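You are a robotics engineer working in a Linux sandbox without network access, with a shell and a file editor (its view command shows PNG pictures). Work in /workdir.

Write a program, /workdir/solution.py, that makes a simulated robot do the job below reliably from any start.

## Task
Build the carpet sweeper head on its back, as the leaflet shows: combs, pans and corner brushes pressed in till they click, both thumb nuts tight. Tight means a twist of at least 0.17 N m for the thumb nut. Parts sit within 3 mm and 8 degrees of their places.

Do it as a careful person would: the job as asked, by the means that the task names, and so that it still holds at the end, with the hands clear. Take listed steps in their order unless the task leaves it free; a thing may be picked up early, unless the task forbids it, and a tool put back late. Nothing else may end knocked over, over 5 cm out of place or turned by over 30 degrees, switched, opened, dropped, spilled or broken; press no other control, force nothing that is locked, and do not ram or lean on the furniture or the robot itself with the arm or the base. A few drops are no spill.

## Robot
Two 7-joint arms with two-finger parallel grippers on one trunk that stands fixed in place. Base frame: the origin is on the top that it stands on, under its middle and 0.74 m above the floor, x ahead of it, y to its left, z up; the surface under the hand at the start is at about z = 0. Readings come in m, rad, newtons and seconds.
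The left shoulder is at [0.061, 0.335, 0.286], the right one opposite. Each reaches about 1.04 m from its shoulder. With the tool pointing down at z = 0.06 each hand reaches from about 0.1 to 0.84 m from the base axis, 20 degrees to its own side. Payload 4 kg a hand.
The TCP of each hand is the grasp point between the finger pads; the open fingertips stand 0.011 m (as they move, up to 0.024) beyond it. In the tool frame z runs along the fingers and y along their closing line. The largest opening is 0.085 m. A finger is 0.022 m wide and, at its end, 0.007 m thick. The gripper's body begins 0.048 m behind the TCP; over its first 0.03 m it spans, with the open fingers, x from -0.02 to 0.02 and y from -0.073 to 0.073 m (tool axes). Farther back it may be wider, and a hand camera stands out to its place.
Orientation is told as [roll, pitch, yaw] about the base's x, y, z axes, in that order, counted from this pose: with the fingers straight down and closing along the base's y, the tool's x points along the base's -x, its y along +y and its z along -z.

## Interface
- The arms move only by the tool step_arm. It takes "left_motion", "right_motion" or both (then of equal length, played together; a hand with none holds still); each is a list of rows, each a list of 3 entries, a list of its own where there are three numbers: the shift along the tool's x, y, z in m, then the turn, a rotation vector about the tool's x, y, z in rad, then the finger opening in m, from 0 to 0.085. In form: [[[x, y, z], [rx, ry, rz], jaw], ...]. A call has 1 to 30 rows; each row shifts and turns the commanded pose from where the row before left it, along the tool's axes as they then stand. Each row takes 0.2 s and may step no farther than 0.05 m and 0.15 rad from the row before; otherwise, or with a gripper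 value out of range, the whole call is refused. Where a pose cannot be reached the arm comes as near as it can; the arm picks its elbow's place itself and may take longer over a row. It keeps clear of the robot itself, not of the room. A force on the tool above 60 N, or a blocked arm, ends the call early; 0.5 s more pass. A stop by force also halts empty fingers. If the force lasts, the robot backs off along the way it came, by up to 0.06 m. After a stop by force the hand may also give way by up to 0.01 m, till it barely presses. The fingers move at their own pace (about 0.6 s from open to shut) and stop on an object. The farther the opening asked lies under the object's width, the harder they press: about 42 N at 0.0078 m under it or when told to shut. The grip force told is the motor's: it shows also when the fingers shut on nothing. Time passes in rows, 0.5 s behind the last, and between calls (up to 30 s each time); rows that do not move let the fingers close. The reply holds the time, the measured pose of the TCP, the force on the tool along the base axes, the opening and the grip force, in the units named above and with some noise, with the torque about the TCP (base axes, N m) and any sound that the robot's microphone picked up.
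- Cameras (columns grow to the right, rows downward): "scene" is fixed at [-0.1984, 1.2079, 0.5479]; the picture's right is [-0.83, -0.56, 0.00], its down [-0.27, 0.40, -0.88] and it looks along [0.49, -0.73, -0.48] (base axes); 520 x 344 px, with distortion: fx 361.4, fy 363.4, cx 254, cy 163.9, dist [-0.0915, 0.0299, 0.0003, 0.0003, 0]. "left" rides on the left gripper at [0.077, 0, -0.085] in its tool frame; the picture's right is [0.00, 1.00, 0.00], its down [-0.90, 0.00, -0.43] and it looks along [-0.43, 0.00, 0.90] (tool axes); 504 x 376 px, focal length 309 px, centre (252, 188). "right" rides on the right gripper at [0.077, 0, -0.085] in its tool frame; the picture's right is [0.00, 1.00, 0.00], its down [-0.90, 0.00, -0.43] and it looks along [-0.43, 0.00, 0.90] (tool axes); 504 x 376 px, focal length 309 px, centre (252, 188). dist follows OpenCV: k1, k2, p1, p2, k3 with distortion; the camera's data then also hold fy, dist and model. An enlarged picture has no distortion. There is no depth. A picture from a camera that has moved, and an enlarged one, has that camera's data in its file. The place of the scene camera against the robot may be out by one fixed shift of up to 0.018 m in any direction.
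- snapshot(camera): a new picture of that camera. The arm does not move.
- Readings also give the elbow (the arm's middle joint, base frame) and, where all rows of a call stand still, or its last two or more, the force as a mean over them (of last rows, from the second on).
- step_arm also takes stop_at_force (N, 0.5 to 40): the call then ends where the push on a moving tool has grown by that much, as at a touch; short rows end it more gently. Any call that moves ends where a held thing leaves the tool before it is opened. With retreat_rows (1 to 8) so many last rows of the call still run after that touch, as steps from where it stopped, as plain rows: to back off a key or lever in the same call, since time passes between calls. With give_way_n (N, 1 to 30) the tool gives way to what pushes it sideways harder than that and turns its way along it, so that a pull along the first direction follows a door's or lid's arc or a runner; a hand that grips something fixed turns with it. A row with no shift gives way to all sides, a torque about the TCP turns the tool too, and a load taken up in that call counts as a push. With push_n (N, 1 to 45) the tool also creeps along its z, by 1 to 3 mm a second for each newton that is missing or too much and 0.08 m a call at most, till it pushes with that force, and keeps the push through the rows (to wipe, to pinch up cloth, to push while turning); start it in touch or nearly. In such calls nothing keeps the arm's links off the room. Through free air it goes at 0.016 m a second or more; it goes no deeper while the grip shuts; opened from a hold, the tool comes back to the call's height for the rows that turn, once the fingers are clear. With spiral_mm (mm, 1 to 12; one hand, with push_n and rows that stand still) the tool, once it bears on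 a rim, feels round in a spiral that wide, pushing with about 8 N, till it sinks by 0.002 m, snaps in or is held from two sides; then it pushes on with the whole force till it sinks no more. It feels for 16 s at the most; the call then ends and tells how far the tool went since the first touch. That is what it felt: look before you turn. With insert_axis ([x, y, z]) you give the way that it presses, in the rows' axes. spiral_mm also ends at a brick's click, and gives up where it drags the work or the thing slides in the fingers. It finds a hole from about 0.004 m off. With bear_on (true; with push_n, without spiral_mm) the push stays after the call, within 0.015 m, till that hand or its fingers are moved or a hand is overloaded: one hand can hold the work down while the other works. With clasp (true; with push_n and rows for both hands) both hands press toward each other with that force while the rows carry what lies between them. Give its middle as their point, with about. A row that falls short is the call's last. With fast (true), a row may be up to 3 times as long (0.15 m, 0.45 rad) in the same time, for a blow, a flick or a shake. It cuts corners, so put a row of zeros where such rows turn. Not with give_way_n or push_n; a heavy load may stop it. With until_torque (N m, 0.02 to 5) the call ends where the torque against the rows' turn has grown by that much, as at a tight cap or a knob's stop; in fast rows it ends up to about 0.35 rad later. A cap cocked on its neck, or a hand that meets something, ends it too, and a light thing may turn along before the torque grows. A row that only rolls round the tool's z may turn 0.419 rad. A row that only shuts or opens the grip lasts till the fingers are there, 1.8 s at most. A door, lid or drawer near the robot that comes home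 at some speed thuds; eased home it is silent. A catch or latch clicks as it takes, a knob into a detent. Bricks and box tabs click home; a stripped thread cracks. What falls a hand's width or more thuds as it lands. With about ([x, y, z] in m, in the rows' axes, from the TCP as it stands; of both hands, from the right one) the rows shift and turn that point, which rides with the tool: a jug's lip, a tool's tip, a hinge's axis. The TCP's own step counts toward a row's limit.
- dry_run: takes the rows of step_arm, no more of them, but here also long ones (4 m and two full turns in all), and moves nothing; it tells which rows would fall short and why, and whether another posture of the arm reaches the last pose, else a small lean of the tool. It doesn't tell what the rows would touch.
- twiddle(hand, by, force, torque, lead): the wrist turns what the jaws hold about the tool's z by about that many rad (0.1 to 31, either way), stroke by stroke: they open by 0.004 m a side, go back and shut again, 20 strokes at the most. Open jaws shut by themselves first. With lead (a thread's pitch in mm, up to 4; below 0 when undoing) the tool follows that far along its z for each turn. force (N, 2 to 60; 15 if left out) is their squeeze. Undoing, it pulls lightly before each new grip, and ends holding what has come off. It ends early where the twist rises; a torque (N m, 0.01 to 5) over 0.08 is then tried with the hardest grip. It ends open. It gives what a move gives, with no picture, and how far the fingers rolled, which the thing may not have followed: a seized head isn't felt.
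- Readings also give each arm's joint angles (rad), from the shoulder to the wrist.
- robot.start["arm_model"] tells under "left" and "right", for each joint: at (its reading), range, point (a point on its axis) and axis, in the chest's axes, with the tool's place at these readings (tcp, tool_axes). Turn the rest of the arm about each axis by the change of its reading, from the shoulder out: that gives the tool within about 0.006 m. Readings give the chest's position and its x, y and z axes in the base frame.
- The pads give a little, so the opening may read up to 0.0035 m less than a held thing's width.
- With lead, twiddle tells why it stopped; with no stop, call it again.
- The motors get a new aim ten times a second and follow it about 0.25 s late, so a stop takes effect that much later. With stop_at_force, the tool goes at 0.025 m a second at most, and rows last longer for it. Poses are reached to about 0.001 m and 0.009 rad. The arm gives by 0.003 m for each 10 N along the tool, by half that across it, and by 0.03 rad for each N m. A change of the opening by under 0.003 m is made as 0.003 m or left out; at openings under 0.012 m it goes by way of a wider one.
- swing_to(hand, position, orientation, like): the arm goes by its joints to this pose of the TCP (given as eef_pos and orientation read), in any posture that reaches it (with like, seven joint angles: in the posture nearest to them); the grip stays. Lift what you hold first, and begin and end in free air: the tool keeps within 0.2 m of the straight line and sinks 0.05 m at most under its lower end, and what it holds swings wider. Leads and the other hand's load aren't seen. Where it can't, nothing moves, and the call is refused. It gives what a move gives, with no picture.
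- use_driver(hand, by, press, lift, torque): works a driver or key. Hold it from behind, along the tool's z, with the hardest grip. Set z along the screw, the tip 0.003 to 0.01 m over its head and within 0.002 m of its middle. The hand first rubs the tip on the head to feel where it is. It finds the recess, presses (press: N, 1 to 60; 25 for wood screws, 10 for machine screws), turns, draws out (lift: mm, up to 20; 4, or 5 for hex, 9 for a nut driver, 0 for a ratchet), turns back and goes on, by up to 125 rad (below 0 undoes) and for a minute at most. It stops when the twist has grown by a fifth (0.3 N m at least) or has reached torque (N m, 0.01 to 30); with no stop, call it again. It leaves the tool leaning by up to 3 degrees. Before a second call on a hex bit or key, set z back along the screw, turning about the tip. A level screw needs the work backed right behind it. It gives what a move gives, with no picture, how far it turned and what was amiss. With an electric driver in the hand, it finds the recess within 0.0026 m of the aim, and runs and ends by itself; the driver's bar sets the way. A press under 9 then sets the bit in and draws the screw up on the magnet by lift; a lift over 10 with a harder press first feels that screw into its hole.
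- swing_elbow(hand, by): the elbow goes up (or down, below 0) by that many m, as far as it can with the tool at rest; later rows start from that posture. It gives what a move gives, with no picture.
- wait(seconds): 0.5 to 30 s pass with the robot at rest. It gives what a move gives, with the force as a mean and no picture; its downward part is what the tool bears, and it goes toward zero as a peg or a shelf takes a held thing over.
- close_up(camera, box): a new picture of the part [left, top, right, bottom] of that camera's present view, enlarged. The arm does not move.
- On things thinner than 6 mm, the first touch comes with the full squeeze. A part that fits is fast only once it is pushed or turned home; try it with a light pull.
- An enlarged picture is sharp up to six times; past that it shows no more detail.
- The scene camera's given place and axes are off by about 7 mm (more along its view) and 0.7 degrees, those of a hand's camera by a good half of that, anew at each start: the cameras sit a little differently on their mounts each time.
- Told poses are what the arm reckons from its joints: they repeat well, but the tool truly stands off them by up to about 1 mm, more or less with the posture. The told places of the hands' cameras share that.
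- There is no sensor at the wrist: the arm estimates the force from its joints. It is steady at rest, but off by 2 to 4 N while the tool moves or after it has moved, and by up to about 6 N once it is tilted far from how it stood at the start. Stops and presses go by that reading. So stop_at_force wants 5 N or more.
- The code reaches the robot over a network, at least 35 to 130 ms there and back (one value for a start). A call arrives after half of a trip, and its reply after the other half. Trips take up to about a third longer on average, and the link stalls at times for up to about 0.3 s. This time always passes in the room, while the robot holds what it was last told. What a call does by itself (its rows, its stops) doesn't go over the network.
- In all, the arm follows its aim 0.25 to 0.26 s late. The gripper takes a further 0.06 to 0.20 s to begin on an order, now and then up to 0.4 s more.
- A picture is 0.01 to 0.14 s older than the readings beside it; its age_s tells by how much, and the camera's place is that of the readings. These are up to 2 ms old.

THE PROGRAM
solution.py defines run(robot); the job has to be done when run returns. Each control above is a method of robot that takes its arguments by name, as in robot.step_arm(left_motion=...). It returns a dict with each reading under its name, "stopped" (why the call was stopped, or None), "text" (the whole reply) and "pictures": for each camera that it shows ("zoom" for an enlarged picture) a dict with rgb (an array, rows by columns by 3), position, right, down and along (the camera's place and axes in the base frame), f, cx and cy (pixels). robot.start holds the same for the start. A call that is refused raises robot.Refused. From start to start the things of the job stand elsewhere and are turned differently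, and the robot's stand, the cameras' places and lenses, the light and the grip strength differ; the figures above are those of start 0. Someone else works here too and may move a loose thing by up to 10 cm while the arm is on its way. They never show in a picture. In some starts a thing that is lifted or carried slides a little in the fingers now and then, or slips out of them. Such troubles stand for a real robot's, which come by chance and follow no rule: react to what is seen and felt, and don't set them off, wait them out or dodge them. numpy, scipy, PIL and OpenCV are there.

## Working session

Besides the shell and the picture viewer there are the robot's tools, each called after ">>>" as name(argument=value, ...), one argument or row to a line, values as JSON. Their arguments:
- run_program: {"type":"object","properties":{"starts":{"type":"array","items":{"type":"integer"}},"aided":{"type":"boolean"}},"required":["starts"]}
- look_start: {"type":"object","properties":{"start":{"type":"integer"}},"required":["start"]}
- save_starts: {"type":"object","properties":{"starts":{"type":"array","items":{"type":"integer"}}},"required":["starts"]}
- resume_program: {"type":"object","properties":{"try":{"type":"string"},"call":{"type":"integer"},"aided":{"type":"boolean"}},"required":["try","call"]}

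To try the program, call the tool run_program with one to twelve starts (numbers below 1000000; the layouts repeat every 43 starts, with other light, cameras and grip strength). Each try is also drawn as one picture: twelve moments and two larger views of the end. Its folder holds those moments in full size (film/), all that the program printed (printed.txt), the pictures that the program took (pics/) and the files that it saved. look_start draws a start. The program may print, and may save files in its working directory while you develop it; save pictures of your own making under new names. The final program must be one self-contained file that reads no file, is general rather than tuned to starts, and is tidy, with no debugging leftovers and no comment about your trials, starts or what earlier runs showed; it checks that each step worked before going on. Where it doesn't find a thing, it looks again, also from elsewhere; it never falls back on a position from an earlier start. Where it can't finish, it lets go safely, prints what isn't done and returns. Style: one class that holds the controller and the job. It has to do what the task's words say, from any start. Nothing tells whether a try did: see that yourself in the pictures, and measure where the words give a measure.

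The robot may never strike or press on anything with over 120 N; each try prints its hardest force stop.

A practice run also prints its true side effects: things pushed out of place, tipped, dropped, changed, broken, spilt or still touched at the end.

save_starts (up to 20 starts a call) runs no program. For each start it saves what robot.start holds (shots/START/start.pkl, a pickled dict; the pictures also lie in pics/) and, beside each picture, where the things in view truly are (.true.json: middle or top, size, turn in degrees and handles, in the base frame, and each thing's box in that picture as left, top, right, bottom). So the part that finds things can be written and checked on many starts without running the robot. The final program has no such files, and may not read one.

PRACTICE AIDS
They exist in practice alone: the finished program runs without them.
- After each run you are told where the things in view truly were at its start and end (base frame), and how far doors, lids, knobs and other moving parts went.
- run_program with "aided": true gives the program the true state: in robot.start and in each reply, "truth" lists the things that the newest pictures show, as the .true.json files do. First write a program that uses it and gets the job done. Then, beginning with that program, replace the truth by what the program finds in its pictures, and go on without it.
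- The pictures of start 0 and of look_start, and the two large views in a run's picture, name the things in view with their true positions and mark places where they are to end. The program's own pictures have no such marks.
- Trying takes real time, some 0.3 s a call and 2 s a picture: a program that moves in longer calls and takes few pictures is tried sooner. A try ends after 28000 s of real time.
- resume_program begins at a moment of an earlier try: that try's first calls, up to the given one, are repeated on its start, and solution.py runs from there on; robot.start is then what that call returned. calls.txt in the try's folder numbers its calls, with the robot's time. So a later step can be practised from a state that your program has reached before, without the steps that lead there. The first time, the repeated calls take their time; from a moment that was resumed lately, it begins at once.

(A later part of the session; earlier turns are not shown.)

View /workdir/v/a.png

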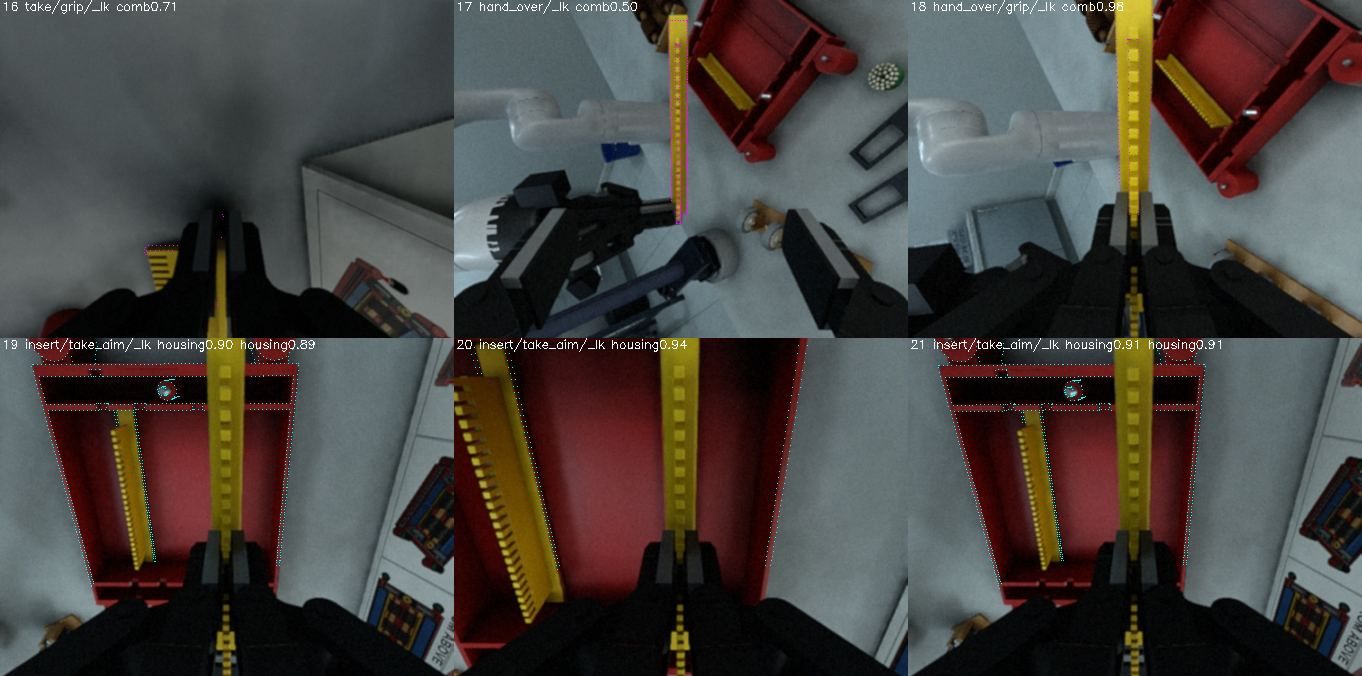

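```bash
cd /workdir; ls; ls runs; wc -l src/*; du -sh /workdir
```

```text
dev
pics
runs
shots
solution.py
src
start0
v
019_start0
019_start10
019_start11
019_start13
019_start2
019_start21
024_start12
024_start14
024_start15
024_start16
024_start17
024_start18
024_start19
024_start20
024_start22
024_start4
024_start5
024_start7
026_start16
   193 src/1_geom.py
    94 src/2_models.py
   269 src/3_vision.py
   315 src/4_finding.py
   373 src/5_planning.py
   757 src/6_builder.py
  2001 total
2.0G	/workdir
```

```bash
cd /workdir; sed -n 1,620p src/6_builder.py
```

```text
class Trouble(Exception):
    """A step went wrong and may be tried again."""


class Refusal(Trouble):
    """The robot refused a call."""


class SweeperBuilder:
    """Drives both arms, keeps track of the things on the table, and does the job."""

    def __init__(self, robot):
        self.robot, self.state, self.sounds = robot, robot.start, ""
        self.jaw = dict.fromkeys(HANDS, OPEN)
        self.mount = dict.fromkeys(HANDS, NOMINAL_MOUNT)
        self.held = dict.fromkeys(HANDS)
        self.things, self.overview, self.shunned = [new_thing("robot", np.eye(4))], [], []
        self.housing = self.home = None

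    # ------------------------------------------------------------ moving

    def ask(self, control, **arguments):
        try:
            reply = getattr(self.robot, control)(**arguments)
        except self.robot.Refused as refusal:
            raise Refusal(f"{control} was refused: {refusal}") from None
        self.sounds += str(reply.get("heard", ""))
        return reply

    def call(self, control, **arguments):
        """Use a control that gives readings, and notice a part that has left the fingers. Gives why it stopped."""
        self.state = self.ask(control, **arguments)
        for hand, part in self.held.items():
            if part and self.jaw[hand] == 0 and self.opening(hand) < 0.4 * part.width:
                self.give_up_hold(hand, self.tool(hand) @ part.tool_part)
                self.lose(part, f"slipped out of the {hand} hand")
        return self.state["stopped"] or ("out of reach" if "out of reach" in self.state["text"] else None)

    def tool(self, hand):
        turn = Rotation.from_euler("xyz", self.state[f"{hand}_orientation"]).as_rotvec()
        return pose(self.state[f"{hand}_eef_pos"], turn) @ READING_ZERO

    def opening(self, hand):
        return self.state[f"{hand}_opening"]

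    def force(self, hand):
        return np.array(self.state.get(f"{hand}_mean force", self.state[f"{hand}_ft_force"]))

    def rows(self, hand, poses, pace=1.0):
        """Rows that lead the tool from where it stands through these poses."""
        rows, last = [], self.tool(hand)
        for goal in poses:
            step = inv(last) @ goal
            way, turn = step[:3, 3], turn_of(step)
            count = int(max(norm(way) / 0.049, norm(turn) / 0.147) / pace) + 1
            rows += [[(way @ pose(turn=turn * k / count)[:3, :3] / count).tolist(), (turn / count).tolist(), self.jaw[hand]]
                     for k in range(count)]
            last = goal
        return rows

    def move(self, hand, *poses, pace=1.0, rest=0, **options):
        """Go through the poses in straight lines, then rest some rows. Gives the reason if the move was stopped."""
        rows = self.rows(hand, poses, pace) + [[[0, 0, 0], [0, 0, 0], self.jaw[hand]]] * rest
        for k in range(0, len(rows), 30):
            stopped = self.call("step_arm", **{f"{hand}_motion": rows[k:k + 30]}, **options)
            if stopped:
                return stopped
        return None

    def go(self, hand, *poses, **options):
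        """A move through free air."""
        if self.move(hand, *poses, **options):
            raise Trouble(f"the {hand} hand was stopped on its way")

    def settle(self, hand, goal, within=0.0005):
        """Correct the small rest of a move until the tool reads as standing at the goal."""
        for gain in (1, 0.7, 0.7, 0.5, 0.5, 0.5):
            miss = inv(self.tool(hand)) @ goal
            if max(norm(miss[:2, 3]), abs(miss[2, 3]) / 3, 0.08 * norm(turn_of(miss))) < within:
                return
            self.go(hand, self.tool(hand) @ pose(gain * miss[:3, 3], gain * turn_of(miss)), pace=0.3, rest=1)
        if norm((inv(goal) @ self.tool(hand))[:3, 3]) > 0.003:
            raise Trouble(f"the {hand} hand fell short")

    def feel(self, hand, goal, pace=0.1):
        """Move gently towards the goal. Tells whether the hand met something."""
        return self.move(hand, goal, pace=pace, stop_at_force=8) is not None

    def bear(self, hand, push, unloaded):
        """Shift the arm's aim so that it bears straight down with that force; unloaded is its reading in the air."""
        self.move(hand, pose((self.force(hand) - unloaded - (0, 0, push)) * GIVE) @ self.tool(hand), rest=3)

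    def touch_down(self, hand, depth):
        """Lower the held part until it bears lightly, by that depth at most. Gives the force read before."""
        self.move(hand, rest=3)
        unloaded = self.force(hand)
        if self.feel(hand, shift(z=-depth) @ self.tool(hand), pace=0.04):
            self.bear(hand, 3, unloaded)
        return unloaded

    def set_jaw(self, hand, opening):
        self.jaw[hand] = float(min(opening, OPEN))
        self.move(hand, rest=2)

    def back_off(self, hand, way=0.045, pace=0.25):
        """Draw the hand back along its fingers."""
        self.move(hand, reachable(hand, self.tool(hand) @ shift(z=-way), 0), pace=pace, rest=1)

    def swept(self, hand):
        """Points on the hand and on what it holds, in the tool's frame."""
        part = self.held[hand]
        shape = gripper(round((part.width if part else self.jaw[hand]) / MM))
        return np.vstack([shape.fingers[::7], shape.links[::3], shape.body]
                         + ([apply(part.tool_part, SKINS[part.kind][::5])] if part else []))

    def aloft(self, hand, tool):
        """That tool pose, raised until the hand and its load are at carrying height."""
        return reachable(hand, shift(z=max(0, CARRY_HEIGHT - apply(tool, self.swept(hand))[:, 2].min())) @ tool)

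    def room(self, hand, tool):
        """How far the hand and its load would be from the nearest thing."""
        return clearance(apply(tool, self.swept(hand)), self.placed()).min()

    def clear_path(self, hand, goal):
        """The shortest way to the goal, at carrying height or over it, that clears the things and suits the arm; or None."""
        start, unfit = self.aloft(hand, self.tool(hand)), []
        needed = min(0.015, self.room(hand, start) - 0.002, self.room(hand, goal) - 0.002)
        for detour in DETOURS:
            if len(unfit) < 6 and all(norm(np.subtract(detour, other)) > 0.09 for other in unfit):
                path = [start] + [self.aloft(hand, tool) for tool in route(hand, start, goal, *detour)][:-1]
                if all(self.room(hand, tool) > needed for tool in path[::3] + path[1::3] + path[2::3]):
                    if self.in_reach(hand, path + [goal]):
                        return path + [goal]
                    unfit.append(detour)
        return None

    def travel(self, hand, goal):
        """Go to a pose through free air. If the arm has wound itself up, unfold it and begin again."""
        if not self.held[hand]:
            self.jaw[hand] = OPEN
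        for wound in (False, True):
            if wound:
                self.unfold(hand)
            path = self.clear_path(hand, goal)
            if path and not self.move(hand, *path, rest=1):
                return
            if path and self.state["stopped"]:
                raise Trouble(f"the {hand} hand was stopped on its way")
        raise Trouble(f"the {hand} hand has no clear way")

    def in_reach(self, hand, path):
        some = path[:-1:1 + len(path) // 20] + path[-1:]
        return "fall short" not in self.ask("dry_run", **{f"{hand}_motion": self.rows(hand, some, pace=20)})["text"]

    def parked(self, hand):
        return gap(self.tool(hand), lookout(hand, BEARINGS[0])) < 0.03

    def park(self, hand):
        """Take a hand out of the other's way, high on its own side."""
        if not self.parked(hand):
            self.travel(hand, lookout(hand, BEARINGS[0]))

    def unfold(self, hand):
        """Raise a hand and swing its arm from any posture to a lookout on its own side, elbow up."""
        self.move(hand, shift(-0.03, 0, max(0, 0.38 - self.tool(hand)[2, 3])) @ self.tool(hand))
        here = SIDE[hand] * to_polar(hand, self.tool(hand))[1]
        for bearing in sorted(BEARINGS, key=lambda bearing: abs(bearing - here - 0.8) if self.housing else -bearing):
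            goal = lookout(hand, bearing)
            orientation = Rotation.from_matrix((goal @ inv(READING_ZERO))[:3, :3]).as_euler("xyz")
            with suppress(Refusal):
                return self.call("swing_to", hand=hand, position=goal[:3, 3].tolist(), orientation=orientation.tolist(),
                                 like=[-bearing, 0.1, 0, 1.6, 0, 1.0, 0])
        raise Trouble(f"the {hand} arm can't be unfolded")

    def withdraw(self):
        """After trouble, draw the empty hands back from whatever they touch, and lift a held part clear."""
        for hand in sorted(HANDS, key=lambda hand: self.held[hand] is not None):
            if self.held[hand]:
                self.go(hand, self.aloft(hand, self.tool(hand)), pace=0.25)
            elif not self.parked(hand):
                if self.jaw[hand] == 0:
                    self.set_jaw(hand, max(NARROWEST, self.opening(hand) + 0.006))
                self.move(hand, reachable(hand, self.tool(hand) @ shift(z=-0.045), 0), pace=0.25, stop_at_force=20)

    # ------------------------------------------------------------ what is where

    def add(self, thing):
        self.things.append(thing)
        return thing

    def placed(self, but=None):
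        """The things whose places are known."""
        return [thing for thing in self.things if thing is not but and not (thing.lost or thing.base and thing.base.lost)]

    def loose(self, kind):
        return [thing for thing in self.things if thing.kind == kind and not thing.seat]

    def vacant(self, seats):
        return [seat for seat in seats if not any(thing.seat is seat for thing in self.things)]

    def relocate(self, thing, frame):
        """Note a thing's new place; what it bears goes along."""
        for rider in self.things:
            if rider.base is thing:
                rider.frame = frame @ inv(thing.frame) @ rider.frame
        thing.frame = frame

    def lose(self, thing, how="is not in its place"):
        thing.lost, thing.base, thing.seat = True, None, None
        thing.mistaken.append(thing.frame)
        raise Trouble(f"the {thing.kind} {how}")

    # ------------------------------------------------------------ seeing

    def look(self, hand):
        picture = self.ask("snapshot", camera=hand)["pictures"][hand]
        return make_view(picture, self.tool(hand), self.mount[hand], self.opening(hand))

    def look_from(self, hand, tool):
        self.park(OTHER[hand])
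        self.travel(hand, tool)
        return self.look(hand)

    def look_at(self, point, distance, earlier=()):
        """A picture of a point from about that distance, and from another side than these views."""
        options = [(cost + 0.5 * self.parked(hand), hand, tool) for hand in HANDS
                   for cost, tool in vantages(hand, point, distance, self.placed(), earlier)]
        for _, hand, tool in sorted(options, key=lambda option: option[0]):
            if self.room(hand, tool) > 0.03:
                return self.look_from(hand, tool)
        raise Trouble("there is no place to look from")

    def blockers(self, view, thing):
        """What may hide a thing in a picture."""
        found = bulks(other for other in self.placed(thing) if gap(other.frame, thing.frame) < 0.25)
        for hand, part in self.held.items():
            if part and part is not thing:
                found.append((BULKS[part.kind], self.tool(hand) @ part.tool_part))
            if not self.parked(hand) and gap(self.tool(hand), view.tool) > 0:
                found.append((gripper(round(self.opening(hand) / MM)).shape, self.tool(hand)))
        return found

    def calibrate(self, hand, views):
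        """Find how the camera sits on the hand from where the open fingers show in its pictures."""
        fingers = Record(**vars(views[0]))
        fingers.image, fingers.camera = np.mean([view.image for view in views], axis=0), NOMINAL_MOUNT
        fingers.hand = OPEN_PADS, shift(z=-1)
        error, _ = align(OPEN_PADS, np.eye(4), [fingers], [0.004] * 3 + [0.007] * 3, NOMINAL_MOUNT)
        self.mount[hand] = inv(error) @ NOMINAL_MOUNT
        for view in views:
            view.camera = view.tool @ self.mount[hand]

    def survey(self):
        """Look over the whole table and find the kit. What isn't seen counts as lost, to be searched for."""
        self.things, self.overview = self.things[:1], []
        for hand in sorted(HANDS, key=lambda hand: -SIDE[hand] * self.tool(hand)[1, 3]):
            self.unfold(hand)
            self.park(hand)
        for hand in HANDS:
            views = [self.look_from(hand, lookout(hand, bearing)) for bearing in BEARINGS]
            self.calibrate(hand, views)
            self.overview += views
        self.housing, = self.take_stock("housing", 1, shift(x=0.4), 1.2)
        if self.housing.lost:
            self.find_again(self.housing)
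        self.home = self.housing.frame
        leaflet = self.add(new_thing("leaflet", find_leaflet(self.overview, self.home)))
        self.add(new_thing("wall", shift(x=leaflet.frame[0, 3])))
        for kind, count in STOCK.items():
            for thing in self.take_stock(kind, count, self.home, 0.5 if count == 1 else 0.75):
                for part, frame in contents(kind, thing.frame):
                    self.add(new_thing(part, frame, base=thing))
        spread = [thing.frame[1, 3] for thing in self.things if thing.kind in SHAPES]
        self.add(new_thing("fence", shift(y=max(spread) + 0.22)))
        self.add(new_thing("fence", shift(y=min(spread) - 0.22) @ spin(z=PI)))

    def take_stock(self, kind, count, near, within):
        found = sightings(kind, self.overview, TILTS[kind] if kind == "comb" else [0], self.placed(), near, within)
        if kind == "rack":
            found.sort(key=lambda rack: -rack.quality - min(
                likeness(*wheel, self.overview) for wheel in contents(kind, rack.frame)))
        things = [new_thing(kind, sighting.frame) for sighting in found[:count]]
        things += [new_thing(kind, near, lost=True) for _ in range(count - len(things))]
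        return [self.add(thing) for thing in things]

    def sweep(self, point):
        """Pictures for a search: one round that point, then of the whole table from the nearest lookouts on."""
        yield self.look_at(point, 0.42)
        posts = [(hand, lookout(hand, bearing, radius)) for radius in (0.43, 0.66) for hand in HANDS for bearing in BEARINGS]
        for hand, tool in sorted(posts, key=lambda post: gap(post[1] @ NOMINAL_MOUNT, pose(point))):
            with suppress(Trouble):
                if self.room(hand, tool) > 0.02:
                    yield self.look_from(hand, tool)

    def find_again(self, thing):
        """Search for a lost thing, asking less of a match the longer it takes."""
        def merit(sighting):
            misses = sum(gap(sighting.frame, frame) < 0.01 for frame in thing.mistaken)
< truncated lines 299-330 >
...s(base.kind, base.frame) if part == kind]
        for seat in self.vacant([seat for step in LEAFLET for seat in step if seat.kind == kind]):
            place = self.housing.frame @ seat.place
            if kind in LAID_IN:
                niches.append(new_thing(kind, place, self.housing, seat))
            elif kind == "nut":
                niches += [new_thing(kind, place @ shift(z=z), self.housing) for z in (0.001, 0.003, 0.005)]
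            else:
                niches.append(new_thing(kind, place @ shift(z=0.003), propped=True))
        return identify(kind, views, point, self.placed(), niches)

    def track(self, view, thing):
        """Measure anew a thing that rests on the table, on a base that has just been measured, or anyhow."""
        blockers = self.blockers(view, thing)
        if thing.base:
            frame, quality = fit_edges(thing.kind, thing.frame, [view], ON_BASE, blockers, thing.frame)
        elif thing.propped:
            frame, quality = fit_edges(thing.kind, thing.frame, [view], np.multiply(PROPPED, (1, 1, 0.15, 0.6, 0.6, 0.6)), blockers)
        else:
            rest = levelled(thing.kind, thing.frame)
            frame, quality = measure(thing.kind, rest, view, 1, blockers)
            wider, better = measure(thing.kind, rest, view, 4, blockers)
            if better > quality + 0.05:
                frame, quality = wider, better
        if quality < (0.3 if thing.kind == "brush" or thing.propped else 0.5):
            self.lose(thing)
        self.relocate(thing, frame if thing.base or thing.propped else levelled(thing.kind, frame))
        thing.mistaken = []

    def check_hold(self, hand, view):
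        """See by its tracing whether the held part has slid in the fingers, and note where it now lies."""
        part = self.held[hand]
        expected, about = view.tool @ part.tool_part, plumb(view.tool)
        frame, share = align(part.tracing, expected, [view], SLID, about)
        if share < 0.7:
            askew, better = align(part.tracing, expected, [view], ASKEW, about)
            if better > share + 0.08:
                frame, share = askew, better
        if share < 0.35:
            part.regrip = True
            raise Trouble(f"the {part.kind} is not seen as it was gripped")
        part.tool_part = inv(view.tool) @ frame

    # ------------------------------------------------------------ handling parts

    def plan(self, part, seat):
        """How to take a part: so that it can go straight to its seat, or else in the easiest way."""
        kind, others, place = part.kind, self.placed(part), self.housing.frame @ seat.place
        plans = [best_grip(kind, [part.frame, place], others, self.shunned, ways=SEATING[kind])]
        for hand in HANDS if plans[0].cost > 8 else ():
            plans.append(best_grip(kind, [part.frame], others, self.shunned, [hand]))
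            plans[-1].cost += 8 + min(5, best_grip(kind, [place], others, self.shunned, [OTHER[hand]], SEATING[kind]).cost)
        return min(plans, key=lambda plan: plan.cost)

    def fetch(self, seats):
        """Pick up the part that is easiest to bring to one of these seats."""
        parts = self.loose(seats[0].kind)
        for part in parts:
            if part.base is self.housing:
                return self.finish_nut(part, seats)
        parts = [part for part in parts if part.propped] or parts
        plans = [[self.plan(part, seat) for seat in seats] for part in parts]
        costs = np.array([[min(plan.cost, 99) for plan in row] for row in plans])
        i, j = min(zip(*linear_sum_assignment(costs)), key=lambda pair: costs[pair])
        if plans[i][j].cost == np.inf:
            self.lose(parts[i], "is out of reach")
        hand, parts[i].goal = plans[i][j].hand, seats[j]
        self.take(parts[i], plans[i][j])
        self.go(hand, shift(z=0.03) @ self.tool(hand), pace=0.2)

    def take(self, part, plan):
        """Come in on a resting part, looking at it twice on the way, and grip it."""
        hand, grip = plan.hand, plan.grip
        part_tool = inv(part.frame) @ plan.frames[0] @ grip.tool

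        def locate(view):
            for thing in filter(None, (part.base, part)):
                self.track(view, thing)
            return part.frame @ part_tool

        self.shunned.append(part.frame @ part_tool)
        tool = locate(self.look_from(hand, reachable(hand, part.frame @ part_tool @ shift(z=-0.115))))
        if (crowding(tool, grip.width, grip.slack, self.placed(part), LEEWAY) == np.inf
                or not self.in_reach(hand, [tool @ shift(z=-0.04), tool])):
            raise Trouble(f"the {part.kind} can't be gripped that way")
        self.stand_off(hand, grip, tool)
        tool = locate(self.look(hand))
        tumbled = part.kind not in ("wheel", "roller") and (part.propped or part.frame[2, 2] < 0.9)
        self.grip(hand, part, grip, tool)
        part.regrip = tumbled or grip.cost >= 2
        self.shunned.pop()

    def stand_off(self, hand, grip, tool):
        self.jaw[hand] = max(NARROWEST, grip.width + 2 * grip.slack)
        self.go(hand, tool @ shift(z=-0.04), pace=0.6, rest=2)

    def shut(self, hand, grip, kind):
        self.set_jaw(hand, 0)
        if abs(self.opening(hand) - grip.width) > min(0.004, 0.6 * grip.width):
            raise Trouble(f"the fingers did not shut on the {kind}")

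    def grip(self, hand, part, grip, tool):
        """Move in from the stand-off, shut the fingers on the part and measure how it lies between them."""
        self.settle(hand, tool @ shift(z=-0.04), 0.0008)
        if self.feel(hand, tool):
            raise Trouble(f"the fingers met something at the {part.kind}")
        self.settle(hand, tool)
        self.shut(hand, grip, part.kind)
        view = self.look(hand)
        miss = inv(view.tool) @ tool
        expected = view.tool @ pose(miss[:3, 3] * (1, 0, 1), turn_of(miss) * (0, 1, 0)) @ inv(tool) @ part.frame
        blockers = self.blockers(view, part)
        frame, share = fit_edges(part.kind, expected, [view], TUMBLED if part.propped else GRIPPED, blockers, plumb(view.tool))
        if share < 0.25:
            raise Trouble(f"the {part.kind} is not seen between the fingers")
        self.things, self.held[hand] = [thing for thing in self.things if thing is not part], part
        part.tool_part, part.width, part.slack = inv(view.tool) @ frame, grip.width, grip.slack
        part.tracing, part.base = trace(BULKS[part.kind], frame, view, blockers), None
        part.regrip = part.propped = False

    def present_grip(self, hand):
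        part = self.held[hand]
        return Record(tool=inv(part.tool_part), width=part.width, slack=part.slack)

    def give_up_hold(self, hand, frame):
        part, self.held[hand] = self.held[hand], None
        self.relocate(self.add(part), frame)

    def release(self, hand, grip):
        """Open the fingers a little and draw them back."""
        self.set_jaw(hand, max(NARROWEST, grip.width + 2 * grip.slack))
        self.back_off(hand)

    def let_go(self, hand, frame):
        """Leave the held part, which rests at that pose."""
        grip = self.present_grip(hand)
        self.give_up_hold(hand, frame)
        self.release(hand, grip)

    def deliver(self, hand):
        """Take the held part to its seat or, if this grip can't, a stage nearer."""
        part, grip, things = self.held[hand], self.present_grip(hand), self.placed()
        place = self.housing.frame @ part.goal.place
        self.park(OTHER[hand])
        if not part.regrip:
            if part.kind == "nut":
                frame, sweep = screwing_arc(hand, place, grip, things)
            else:
                frame, sweep = best_hold(hand, part.kind, place, grip, things, self.shunned, LEEWAY)[1], 0
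            if frame is not None:
                return self.insert(hand, frame, sweep)
        spot = find_relay(hand, part.kind, grip, resting(part.kind), place, things, self.overview)
        meeting = self.plan_meeting(hand, place) if spot is None else None
        if meeting:
            return self.hand_over(hand, meeting)
        if spot is None and part.kind in HALFWAY:
            spot = find_relay(hand, part.kind, grip, HALFWAY[part.kind], place, things, self.overview)
        if spot is None:
            part.regrip = False
            raise Trouble(f"there is no way to bring the {part.kind} to its seat")
        return self.set_down(hand, spot)

    def set_down(self, hand, frame):
        part = self.held[hand]
        goal = frame @ inv(part.tool_part)
        self.travel(hand, self.aloft(hand, goal))
        if not self.feel(hand, shift(z=0.01) @ goal):
            self.settle(hand, shift(z=0.01) @ goal, 0.001)
            self.touch_down(hand, 0.014)
        self.let_go(hand, laid_flat(part.kind, frame))

    def plan_meeting(self, giver, place):
        """Where the other hand can take the held part in the air, by a grip that can seat it or stand it upright."""
        kind, given = self.held[giver].kind, self.present_grip(giver)
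        ranked = sorted(SEATING[kind], key=lambda grip: grip.cost + min(
            best_hold(OTHER[giver], kind, place, grip, self.placed())[0], 23 + 3 * grip.tool[2, 2]))
        return next(filter(None, (find_meeting(giver, given, kind, grip, self.placed(), self.shunned) for grip in ranked[:12])), None)

    def hand_over(self, giver, meeting):
        taker, part, given, grip = OTHER[giver], self.held[giver], self.present_grip(giver), meeting.grip
        self.shunned.append(meeting.taker)
        self.travel(giver, meeting.giver)
        self.travel(taker, meeting.taker @ shift(z=-0.11))
        view = self.look(taker)
        part.frame = self.tool(giver) @ part.tool_part
        part.frame, share = fit_edges(part.kind, part.frame, [view], PASSED, self.blockers(view, part), self.tool(giver))
        if share < 0.45:
            raise Trouble(f"the {taker} hand does not see the {part.kind}")
        tool = part.frame @ given.tool @ inv(meeting.giver) @ meeting.taker
        self.stand_off(taker, grip, tool)
        self.grip(taker, part, grip, tool)
        self.held[giver] = None
        self.shunned.pop()
        self.release(giver, given)
        self.back_off(giver, 0.06, pace=1)

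    def drag(self, plan):
        """Slide the housing over the table, and look where it has come to stand."""
        hand, housing = plan.hand, self.housing
        self.take(housing, plan)
        try:
            self.go(hand, plan.goal @ inv(upright(housing.frame)) @ self.tool(hand), pace=0.05, rest=2, stop_at_force=25)
        finally:
            if self.held[hand]:
                self.let_go(hand, upright(self.tool(hand) @ housing.tool_part))
        self.track(self.look_at(housing.frame[:3, 3], 0.4), housing)

    def make_room(self, seats):
        """Drag the housing a little if that brings these seats within better reach. Tells whether it did."""
        plan = find_room(self.housing, self.home, seats, self.placed(self.housing), self.shunned)
        if plan:
            self.drag(plan)
        return plan is not None

    def bring_home(self):
        """Drag the housing back if the work has taken it far from where it stood."""
        if self.housing.lost:
            self.find_again(self.housing)
        for _ in range(3):
            miss = inv(self.home) @ self.housing.frame
            if norm(miss[:2, 3]) < 0.035 and norm(turn_of(miss)) < 0.35:
                return
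            plans = (drag_plan(self.housing, self.home @ pose(rest * miss[:3, 3], rest * turn_of(miss)),
                               self.placed(self.housing), self.shunned) for rest in (0, 0.3, 0.6))
            plan = next(filter(None, plans), None)
            if plan:
                self.drag(plan)
        raise Trouble("the housing is not back in its place")

    # ------------------------------------------------------------ seating parts

    def overlook(self, hand, tool):
        """A free pose a little over that one from which the camera sees the most of the housing."""
        points = apply(self.housing.frame, SHAPES["housing"].points[::8])
        poses = [shift(x, y, z) @ tool for x, y, z in product((0, -0.04, 0.04), (0, -0.04, 0.04), (0.07, 0.04))]
        poses.sort(key=lambda over: gap(over, tool) + 0.01 * strain(hand, over) - in_sight(over, points))
        return next((over for over in poses if strain(hand, over) < np.inf and self.room(hand, over) > 0.012), tool)

    def take_aim(self, hand, entry):
        """Find the housing from above, come down to the entry pose, and measure part and housing in one picture."""
        self.travel(hand, self.overlook(hand, self.aloft(hand, entry())))
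        view = self.look(hand)
        self.check_hold(hand, view)
        self.track(view, self.housing)
        self.go(hand, self.aloft(hand, entry()), entry(), pace=0.4, rest=1)
        self.settle(hand, entry(), 0.001)
        view = self.look(hand)
        self.check_hold(hand, view)
        frame, share = fit_edges("housing", self.housing.frame, [view], STAYED, self.blockers(view, self.housing))
        if share < 0.35:
            raise Trouble("the housing is not where it just was")
        self.relocate(self.housing, frame)

    def insert(self, hand, frame, sweep):
        """Put the held part into its seat, where it is to have that pose. If it catches, try a little to each side."""
        part, place = self.held[hand], inv(self.housing.frame) @ frame
        entry = ENTRIES[part.kind][0]

        def goal(height=0.0):
            return self.housing.frame @ shift(z=height) @ place @ inv(part.tool_part)

        self.shunned.append(goal())
        self.sounds = ""
        for probe in PROBES:
            self.take_aim(hand, lambda: goal(entry))
            if crowding(goal(), part.width, part.slack, self.placed(), LEEWAY) == np.inf:
                raise Trouble(f"the {part.kind} has slid too far in the fingers")
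            if not self.in_reach(hand, [goal()]):
                raise Trouble(f"the {hand} hand does not reach the seat of the {part.kind}")
            if self.lower(hand, pose(plumb(goal())[:3, :2] @ probe) @ goal(), sweep):
                break
        else:
            part.regrip = True
            raise Trouble(f"the {part.kind} does not go into its seat")
        self.shunned.pop()
        if part.kind == "nut":
            return self.tighten(hand)
        part.base, part.seat = self.housing, part.goal
        self.let_go(hand, self.housing.frame @ part.seat.place)
        if part.kind in LAID_IN:
            self.confirm(hand, part)

    def lower(self, hand, seated, sweep):
        """Lower the held part towards the tool pose at which it is seated. Tells whether it went in."""
        kind = self.held[hand].kind

        def height():
            return self.tool(hand)[2, 3] - seated[2, 3]

        for k, stage in enumerate(ENTRIES[kind]):
            if k and self.feel(hand, shift(z=stage) @ seated):
```

```bash
cd /workdir; sed -n 295,335p src/6_builder.py; echo ......; sed -n 610,757p src/6_builder.py
```

```text
    def find_again(self, thing):
        """Search for a lost thing, asking less of a match the longer it takes."""
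        def merit(sighting):
            misses = sum(gap(sighting.frame, frame) < 0.01 for frame in thing.mistaken)
            return sighting.quality - 0.3 * gap(sighting.frame, thing.frame) - 0.07 * misses

        kind, found, examined = thing.kind, [], []
        for count, view in enumerate(self.sweep(thing.frame[:3, 3])):
            if kind in BASES:
                for sighting in sightings(kind, [view], [0], self.placed(), thing.frame, 1.0):
                    found.append(new_thing(kind, min(sighting.frame @ HALF_TURNS, key=lambda at: norm(turn_of(inv(at) @ thing.frame)))))
                    found[-1].quality = sighting.quality
            else:
                fresh = [stray for stray in strays(kind, view, self.placed())
                         if merit(stray) > 0.3 and all(gap(stray.frame, frame) > 0.025 for frame in examined)]
                for stray in sorted(fresh, key=merit, reverse=True)[:2]:
                    if max(map(merit, found), default=0) < 0.6:
                        examined.append(stray.frame)
                        found.append(self.examine(kind, stray.frame[:3, 3]))
            best = max(found, key=merit, default=None)
            if best and merit(best) > 0.52 - 0.015 * count:
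                thing.lost, thing.base, thing.seat, thing.propped = False, best.base, best.seat, best.propped
                return self.relocate(thing, best.frame)
        raise Trouble(f"the {kind} was not found")

    def examine(self, kind, point):
        """Look closely at a point from three sides, and tell how a part of that kind would lie there."""
        views, niches = [], []
        for _ in range(3):
            views.append(self.look_at(point, 0.25, views))
        for base in self.placed():
            if base.kind in BASES and clearance(point[None], [base], table=False)[0] < 0.05:
                view = max(views, key=lambda view: shown_share(view, apply(base.frame, SHAPES[base.kind].filling)))
                frame, share = measure(base.kind, base.frame, view, 1, self.blockers(view, base))
                self.relocate(base, frame if share > 0.5 else base.frame)
                niches += [new_thing(kind, frame, base) for part, frame in contents(base.kind, base.frame) if part == kind]
        for seat in self.vacant([seat for step in LEAFLET for seat in step if seat.kind == kind]):
            place = self.housing.frame @ seat.place
            if kind in LAID_IN:
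                niches.append(new_thing(kind, place, self.housing, seat))
            elif kind == "nut":
......
            self.confirm(hand, part)

    def lower(self, hand, seated, sweep):
        """Lower the held part towards the tool pose at which it is seated. Tells whether it went in."""
        kind = self.held[hand].kind

        def height():
            return self.tool(hand)[2, 3] - seated[2, 3]

        for k, stage in enumerate(ENTRIES[kind]):
            if k and self.feel(hand, shift(z=stage) @ seated):
                return False
            self.settle(hand, shift(z=stage) @ seated)
        unloaded = self.touch_down(hand, height() + 0.005)
        if kind in LAID_IN:
            return abs(height()) < 0.0023
        if kind == "nut":
            return 0 < height() < 0.0105 and self.start_thread(hand, sweep, seated[2, 3] + 0.0072)
        return (height() < 0.0065 and self.press(hand, unloaded)) or self.clicked()

    def clicked(self):
        return "snap" in self.sounds or "click" in self.sounds

    def press(self, hand, unloaded):
        """Press harder and harder until the part clicks home. Tells whether it did."""
        for push in PUSHES:
            clicked = self.clicked()
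            self.bear(hand, push, unloaded)
            if clicked:
                break
        self.bear(hand, 2, unloaded)
        return self.clicked()

    def wrist_room(self, hand):
        """How far the wrist can still turn clockwise with a stroke to spare."""
        return WRIST_ROOM - SIDE[hand] * self.state[f"{hand}_joint angles"][6]

    def start_thread(self, hand, sweep, highest):
        """Turn the nut under a light push without letting go. If it stays too high, turn it back and say so."""
        start = self.tool(hand)
        angles = np.arange(0, max(min(sweep, self.wrist_room(hand)), 0.3), 0.14)
        arc = [start @ self.held[hand].tool_part @ spin(z=-angle) @ inv(self.held[hand].tool_part) for angle in angles]
        self.move(hand, *arc[1:], rest=2, push_n=4)
        if self.tool(hand)[2, 3] < highest:
            return True
        self.move(hand, *arc[::-1], rest=1)
        return False

    def tighten(self, hand):
        """Run the nut down, and twist it tight. The fingertips keep off the guard, where they would rub."""
        nut, grip = self.held[hand], self.present_grip(hand)
        self.give_up_hold(hand, self.housing.frame @ nut.goal.place)
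        nut.lost, lowest = True, nut.goal.place[2, 3] + fingertip(grip.width) + 0.001
        for _ in range(8):
            self.set_jaw(hand, grip.width + 2 * grip.slack)
            self.move(hand, shift(z=max(0, lowest + 0.003 - self.tool(hand)[2, 3])) @ self.tool(hand), rest=1)
            if self.call("twiddle", hand=hand, by=31, force=15, torque=SNUG, lead=PITCH_MM):
                tool = self.tool(hand)
                self.settle(hand, shift(z=lowest + 0.0035 - tool[2, 3]) @ tool @ spin(z=min(0, self.wrist_room(hand))), 0.0003)
                if self.twist(hand, grip) and self.tool(hand)[2, 3] > lowest:
                    nut.lost, nut.base, nut.seat = False, self.housing, nut.goal
                    self.release(hand, grip)
                    return self.confirm(hand, nut)
        raise Trouble("the nut did not come tight")

    def twist(self, hand, grip):
        """Grip the nut and turn it under a push, so that the housing stays. Tells whether it bore the torque."""
        self.shut(hand, grip, "nut")
        unloaded = self.force(hand)
        self.bear(hand, 10, unloaded)
        stopped = self.move(hand, self.tool(hand) @ spin(z=0.85), pace=0.2, push_n=10, until_torque=TIGHT)
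        self.bear(hand, 1, unloaded)
        return "torque" in (stopped or "")

    def finish_nut(self, nut, seats):
        """Tighten a nut that sits on its stud already."""
        nut.goal = min(seats, key=lambda seat: gap(self.housing.frame @ seat.place, nut.frame))
        plan = best_grip("nut", [nut.frame], self.placed(nut), self.shunned, ways=SEATING["nut"])
        if plan.cost == np.inf:
            self.lose(nut, "is out of reach")
        self.take(nut, plan)
        self.tighten(plan.hand)

    def confirm(self, hand, part):
        """Look whether a part that gives no click lies in its seat."""
        self.jaw[hand] = OPEN
        self.back_off(hand, 0.06, pace=1)
        view = self.look(hand)
        self.track(view, self.housing)
        frame, share = fit_edges(part.kind, part.frame, [view], ON_BASE, self.blockers(view, part), part.frame)
        miss = inv(part.frame) @ frame
        if share < 0.3 or norm(miss[:3, 3]) > 0.003 or norm(turn_of(miss)) > 0.12:
            self.lose(part, "does not lie in its seat")

    # ------------------------------------------------------------ the job

    def fill_a_seat(self, step):
        """Work on until one more seat of this step is filled."""
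        seats = self.vacant(step)
        for _ in range(12):
            if len(self.vacant(step)) < max(len(seats), 1) or not seats:
                return
            needed = [self.housing] + [part.base or part for part in self.loose(seats[0].kind)]
            lost = [thing for thing in needed if thing.lost]
            holding = [hand for hand in HANDS if self.held[hand]]
            if lost:
                self.find_again(lost[0])
            elif holding:
                self.deliver(holding[0])
            elif any(part.propped for part in self.loose(seats[0].kind)) or not self.make_room(seats):
                self.fetch(seats)
        raise Trouble(f"the {seats[0].kind} gets no nearer to its seat")

    def put_down(self, hand):
        """Put down what a hand may still hold."""
        if self.held[hand]:
            self.feel(hand, shift(z=-self.tool(hand)[2, 3]) @ self.tool(hand))
            self.let_go(hand, self.tool(hand) @ self.held[hand].tool_part)

    def persist(self, tries, action, *arguments):
        """Do something, and after each trouble withdraw and begin again. Tells whether it got done."""
        for count in range(tries):
            try:
                if count:
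                    self.withdraw()
                action(*arguments)
                return True
            except Trouble as trouble:
                print(f"Trouble: {trouble}.")
        return False

    def run(self):
        going = self.persist(3, self.survey)
        for step in LEAFLET:
            while going and self.vacant(step):
                going = self.persist(7, self.fill_a_seat, step)
        for hand in HANDS:
            self.persist(5, self.put_down, hand)
        if self.home is not None:
            self.persist(3, self.bring_home)
        for hand in HANDS:
            self.persist(5, self.park, hand)
        undone = [f"{len(self.vacant(step))} x {step[0].kind}" for step in LEAFLET if self.vacant(step)]
        print(f"Not done: {', '.join(undone)}." if undone else "The sweeper head is built.")


def run(robot):
    SweeperBuilder(robot).run()
```

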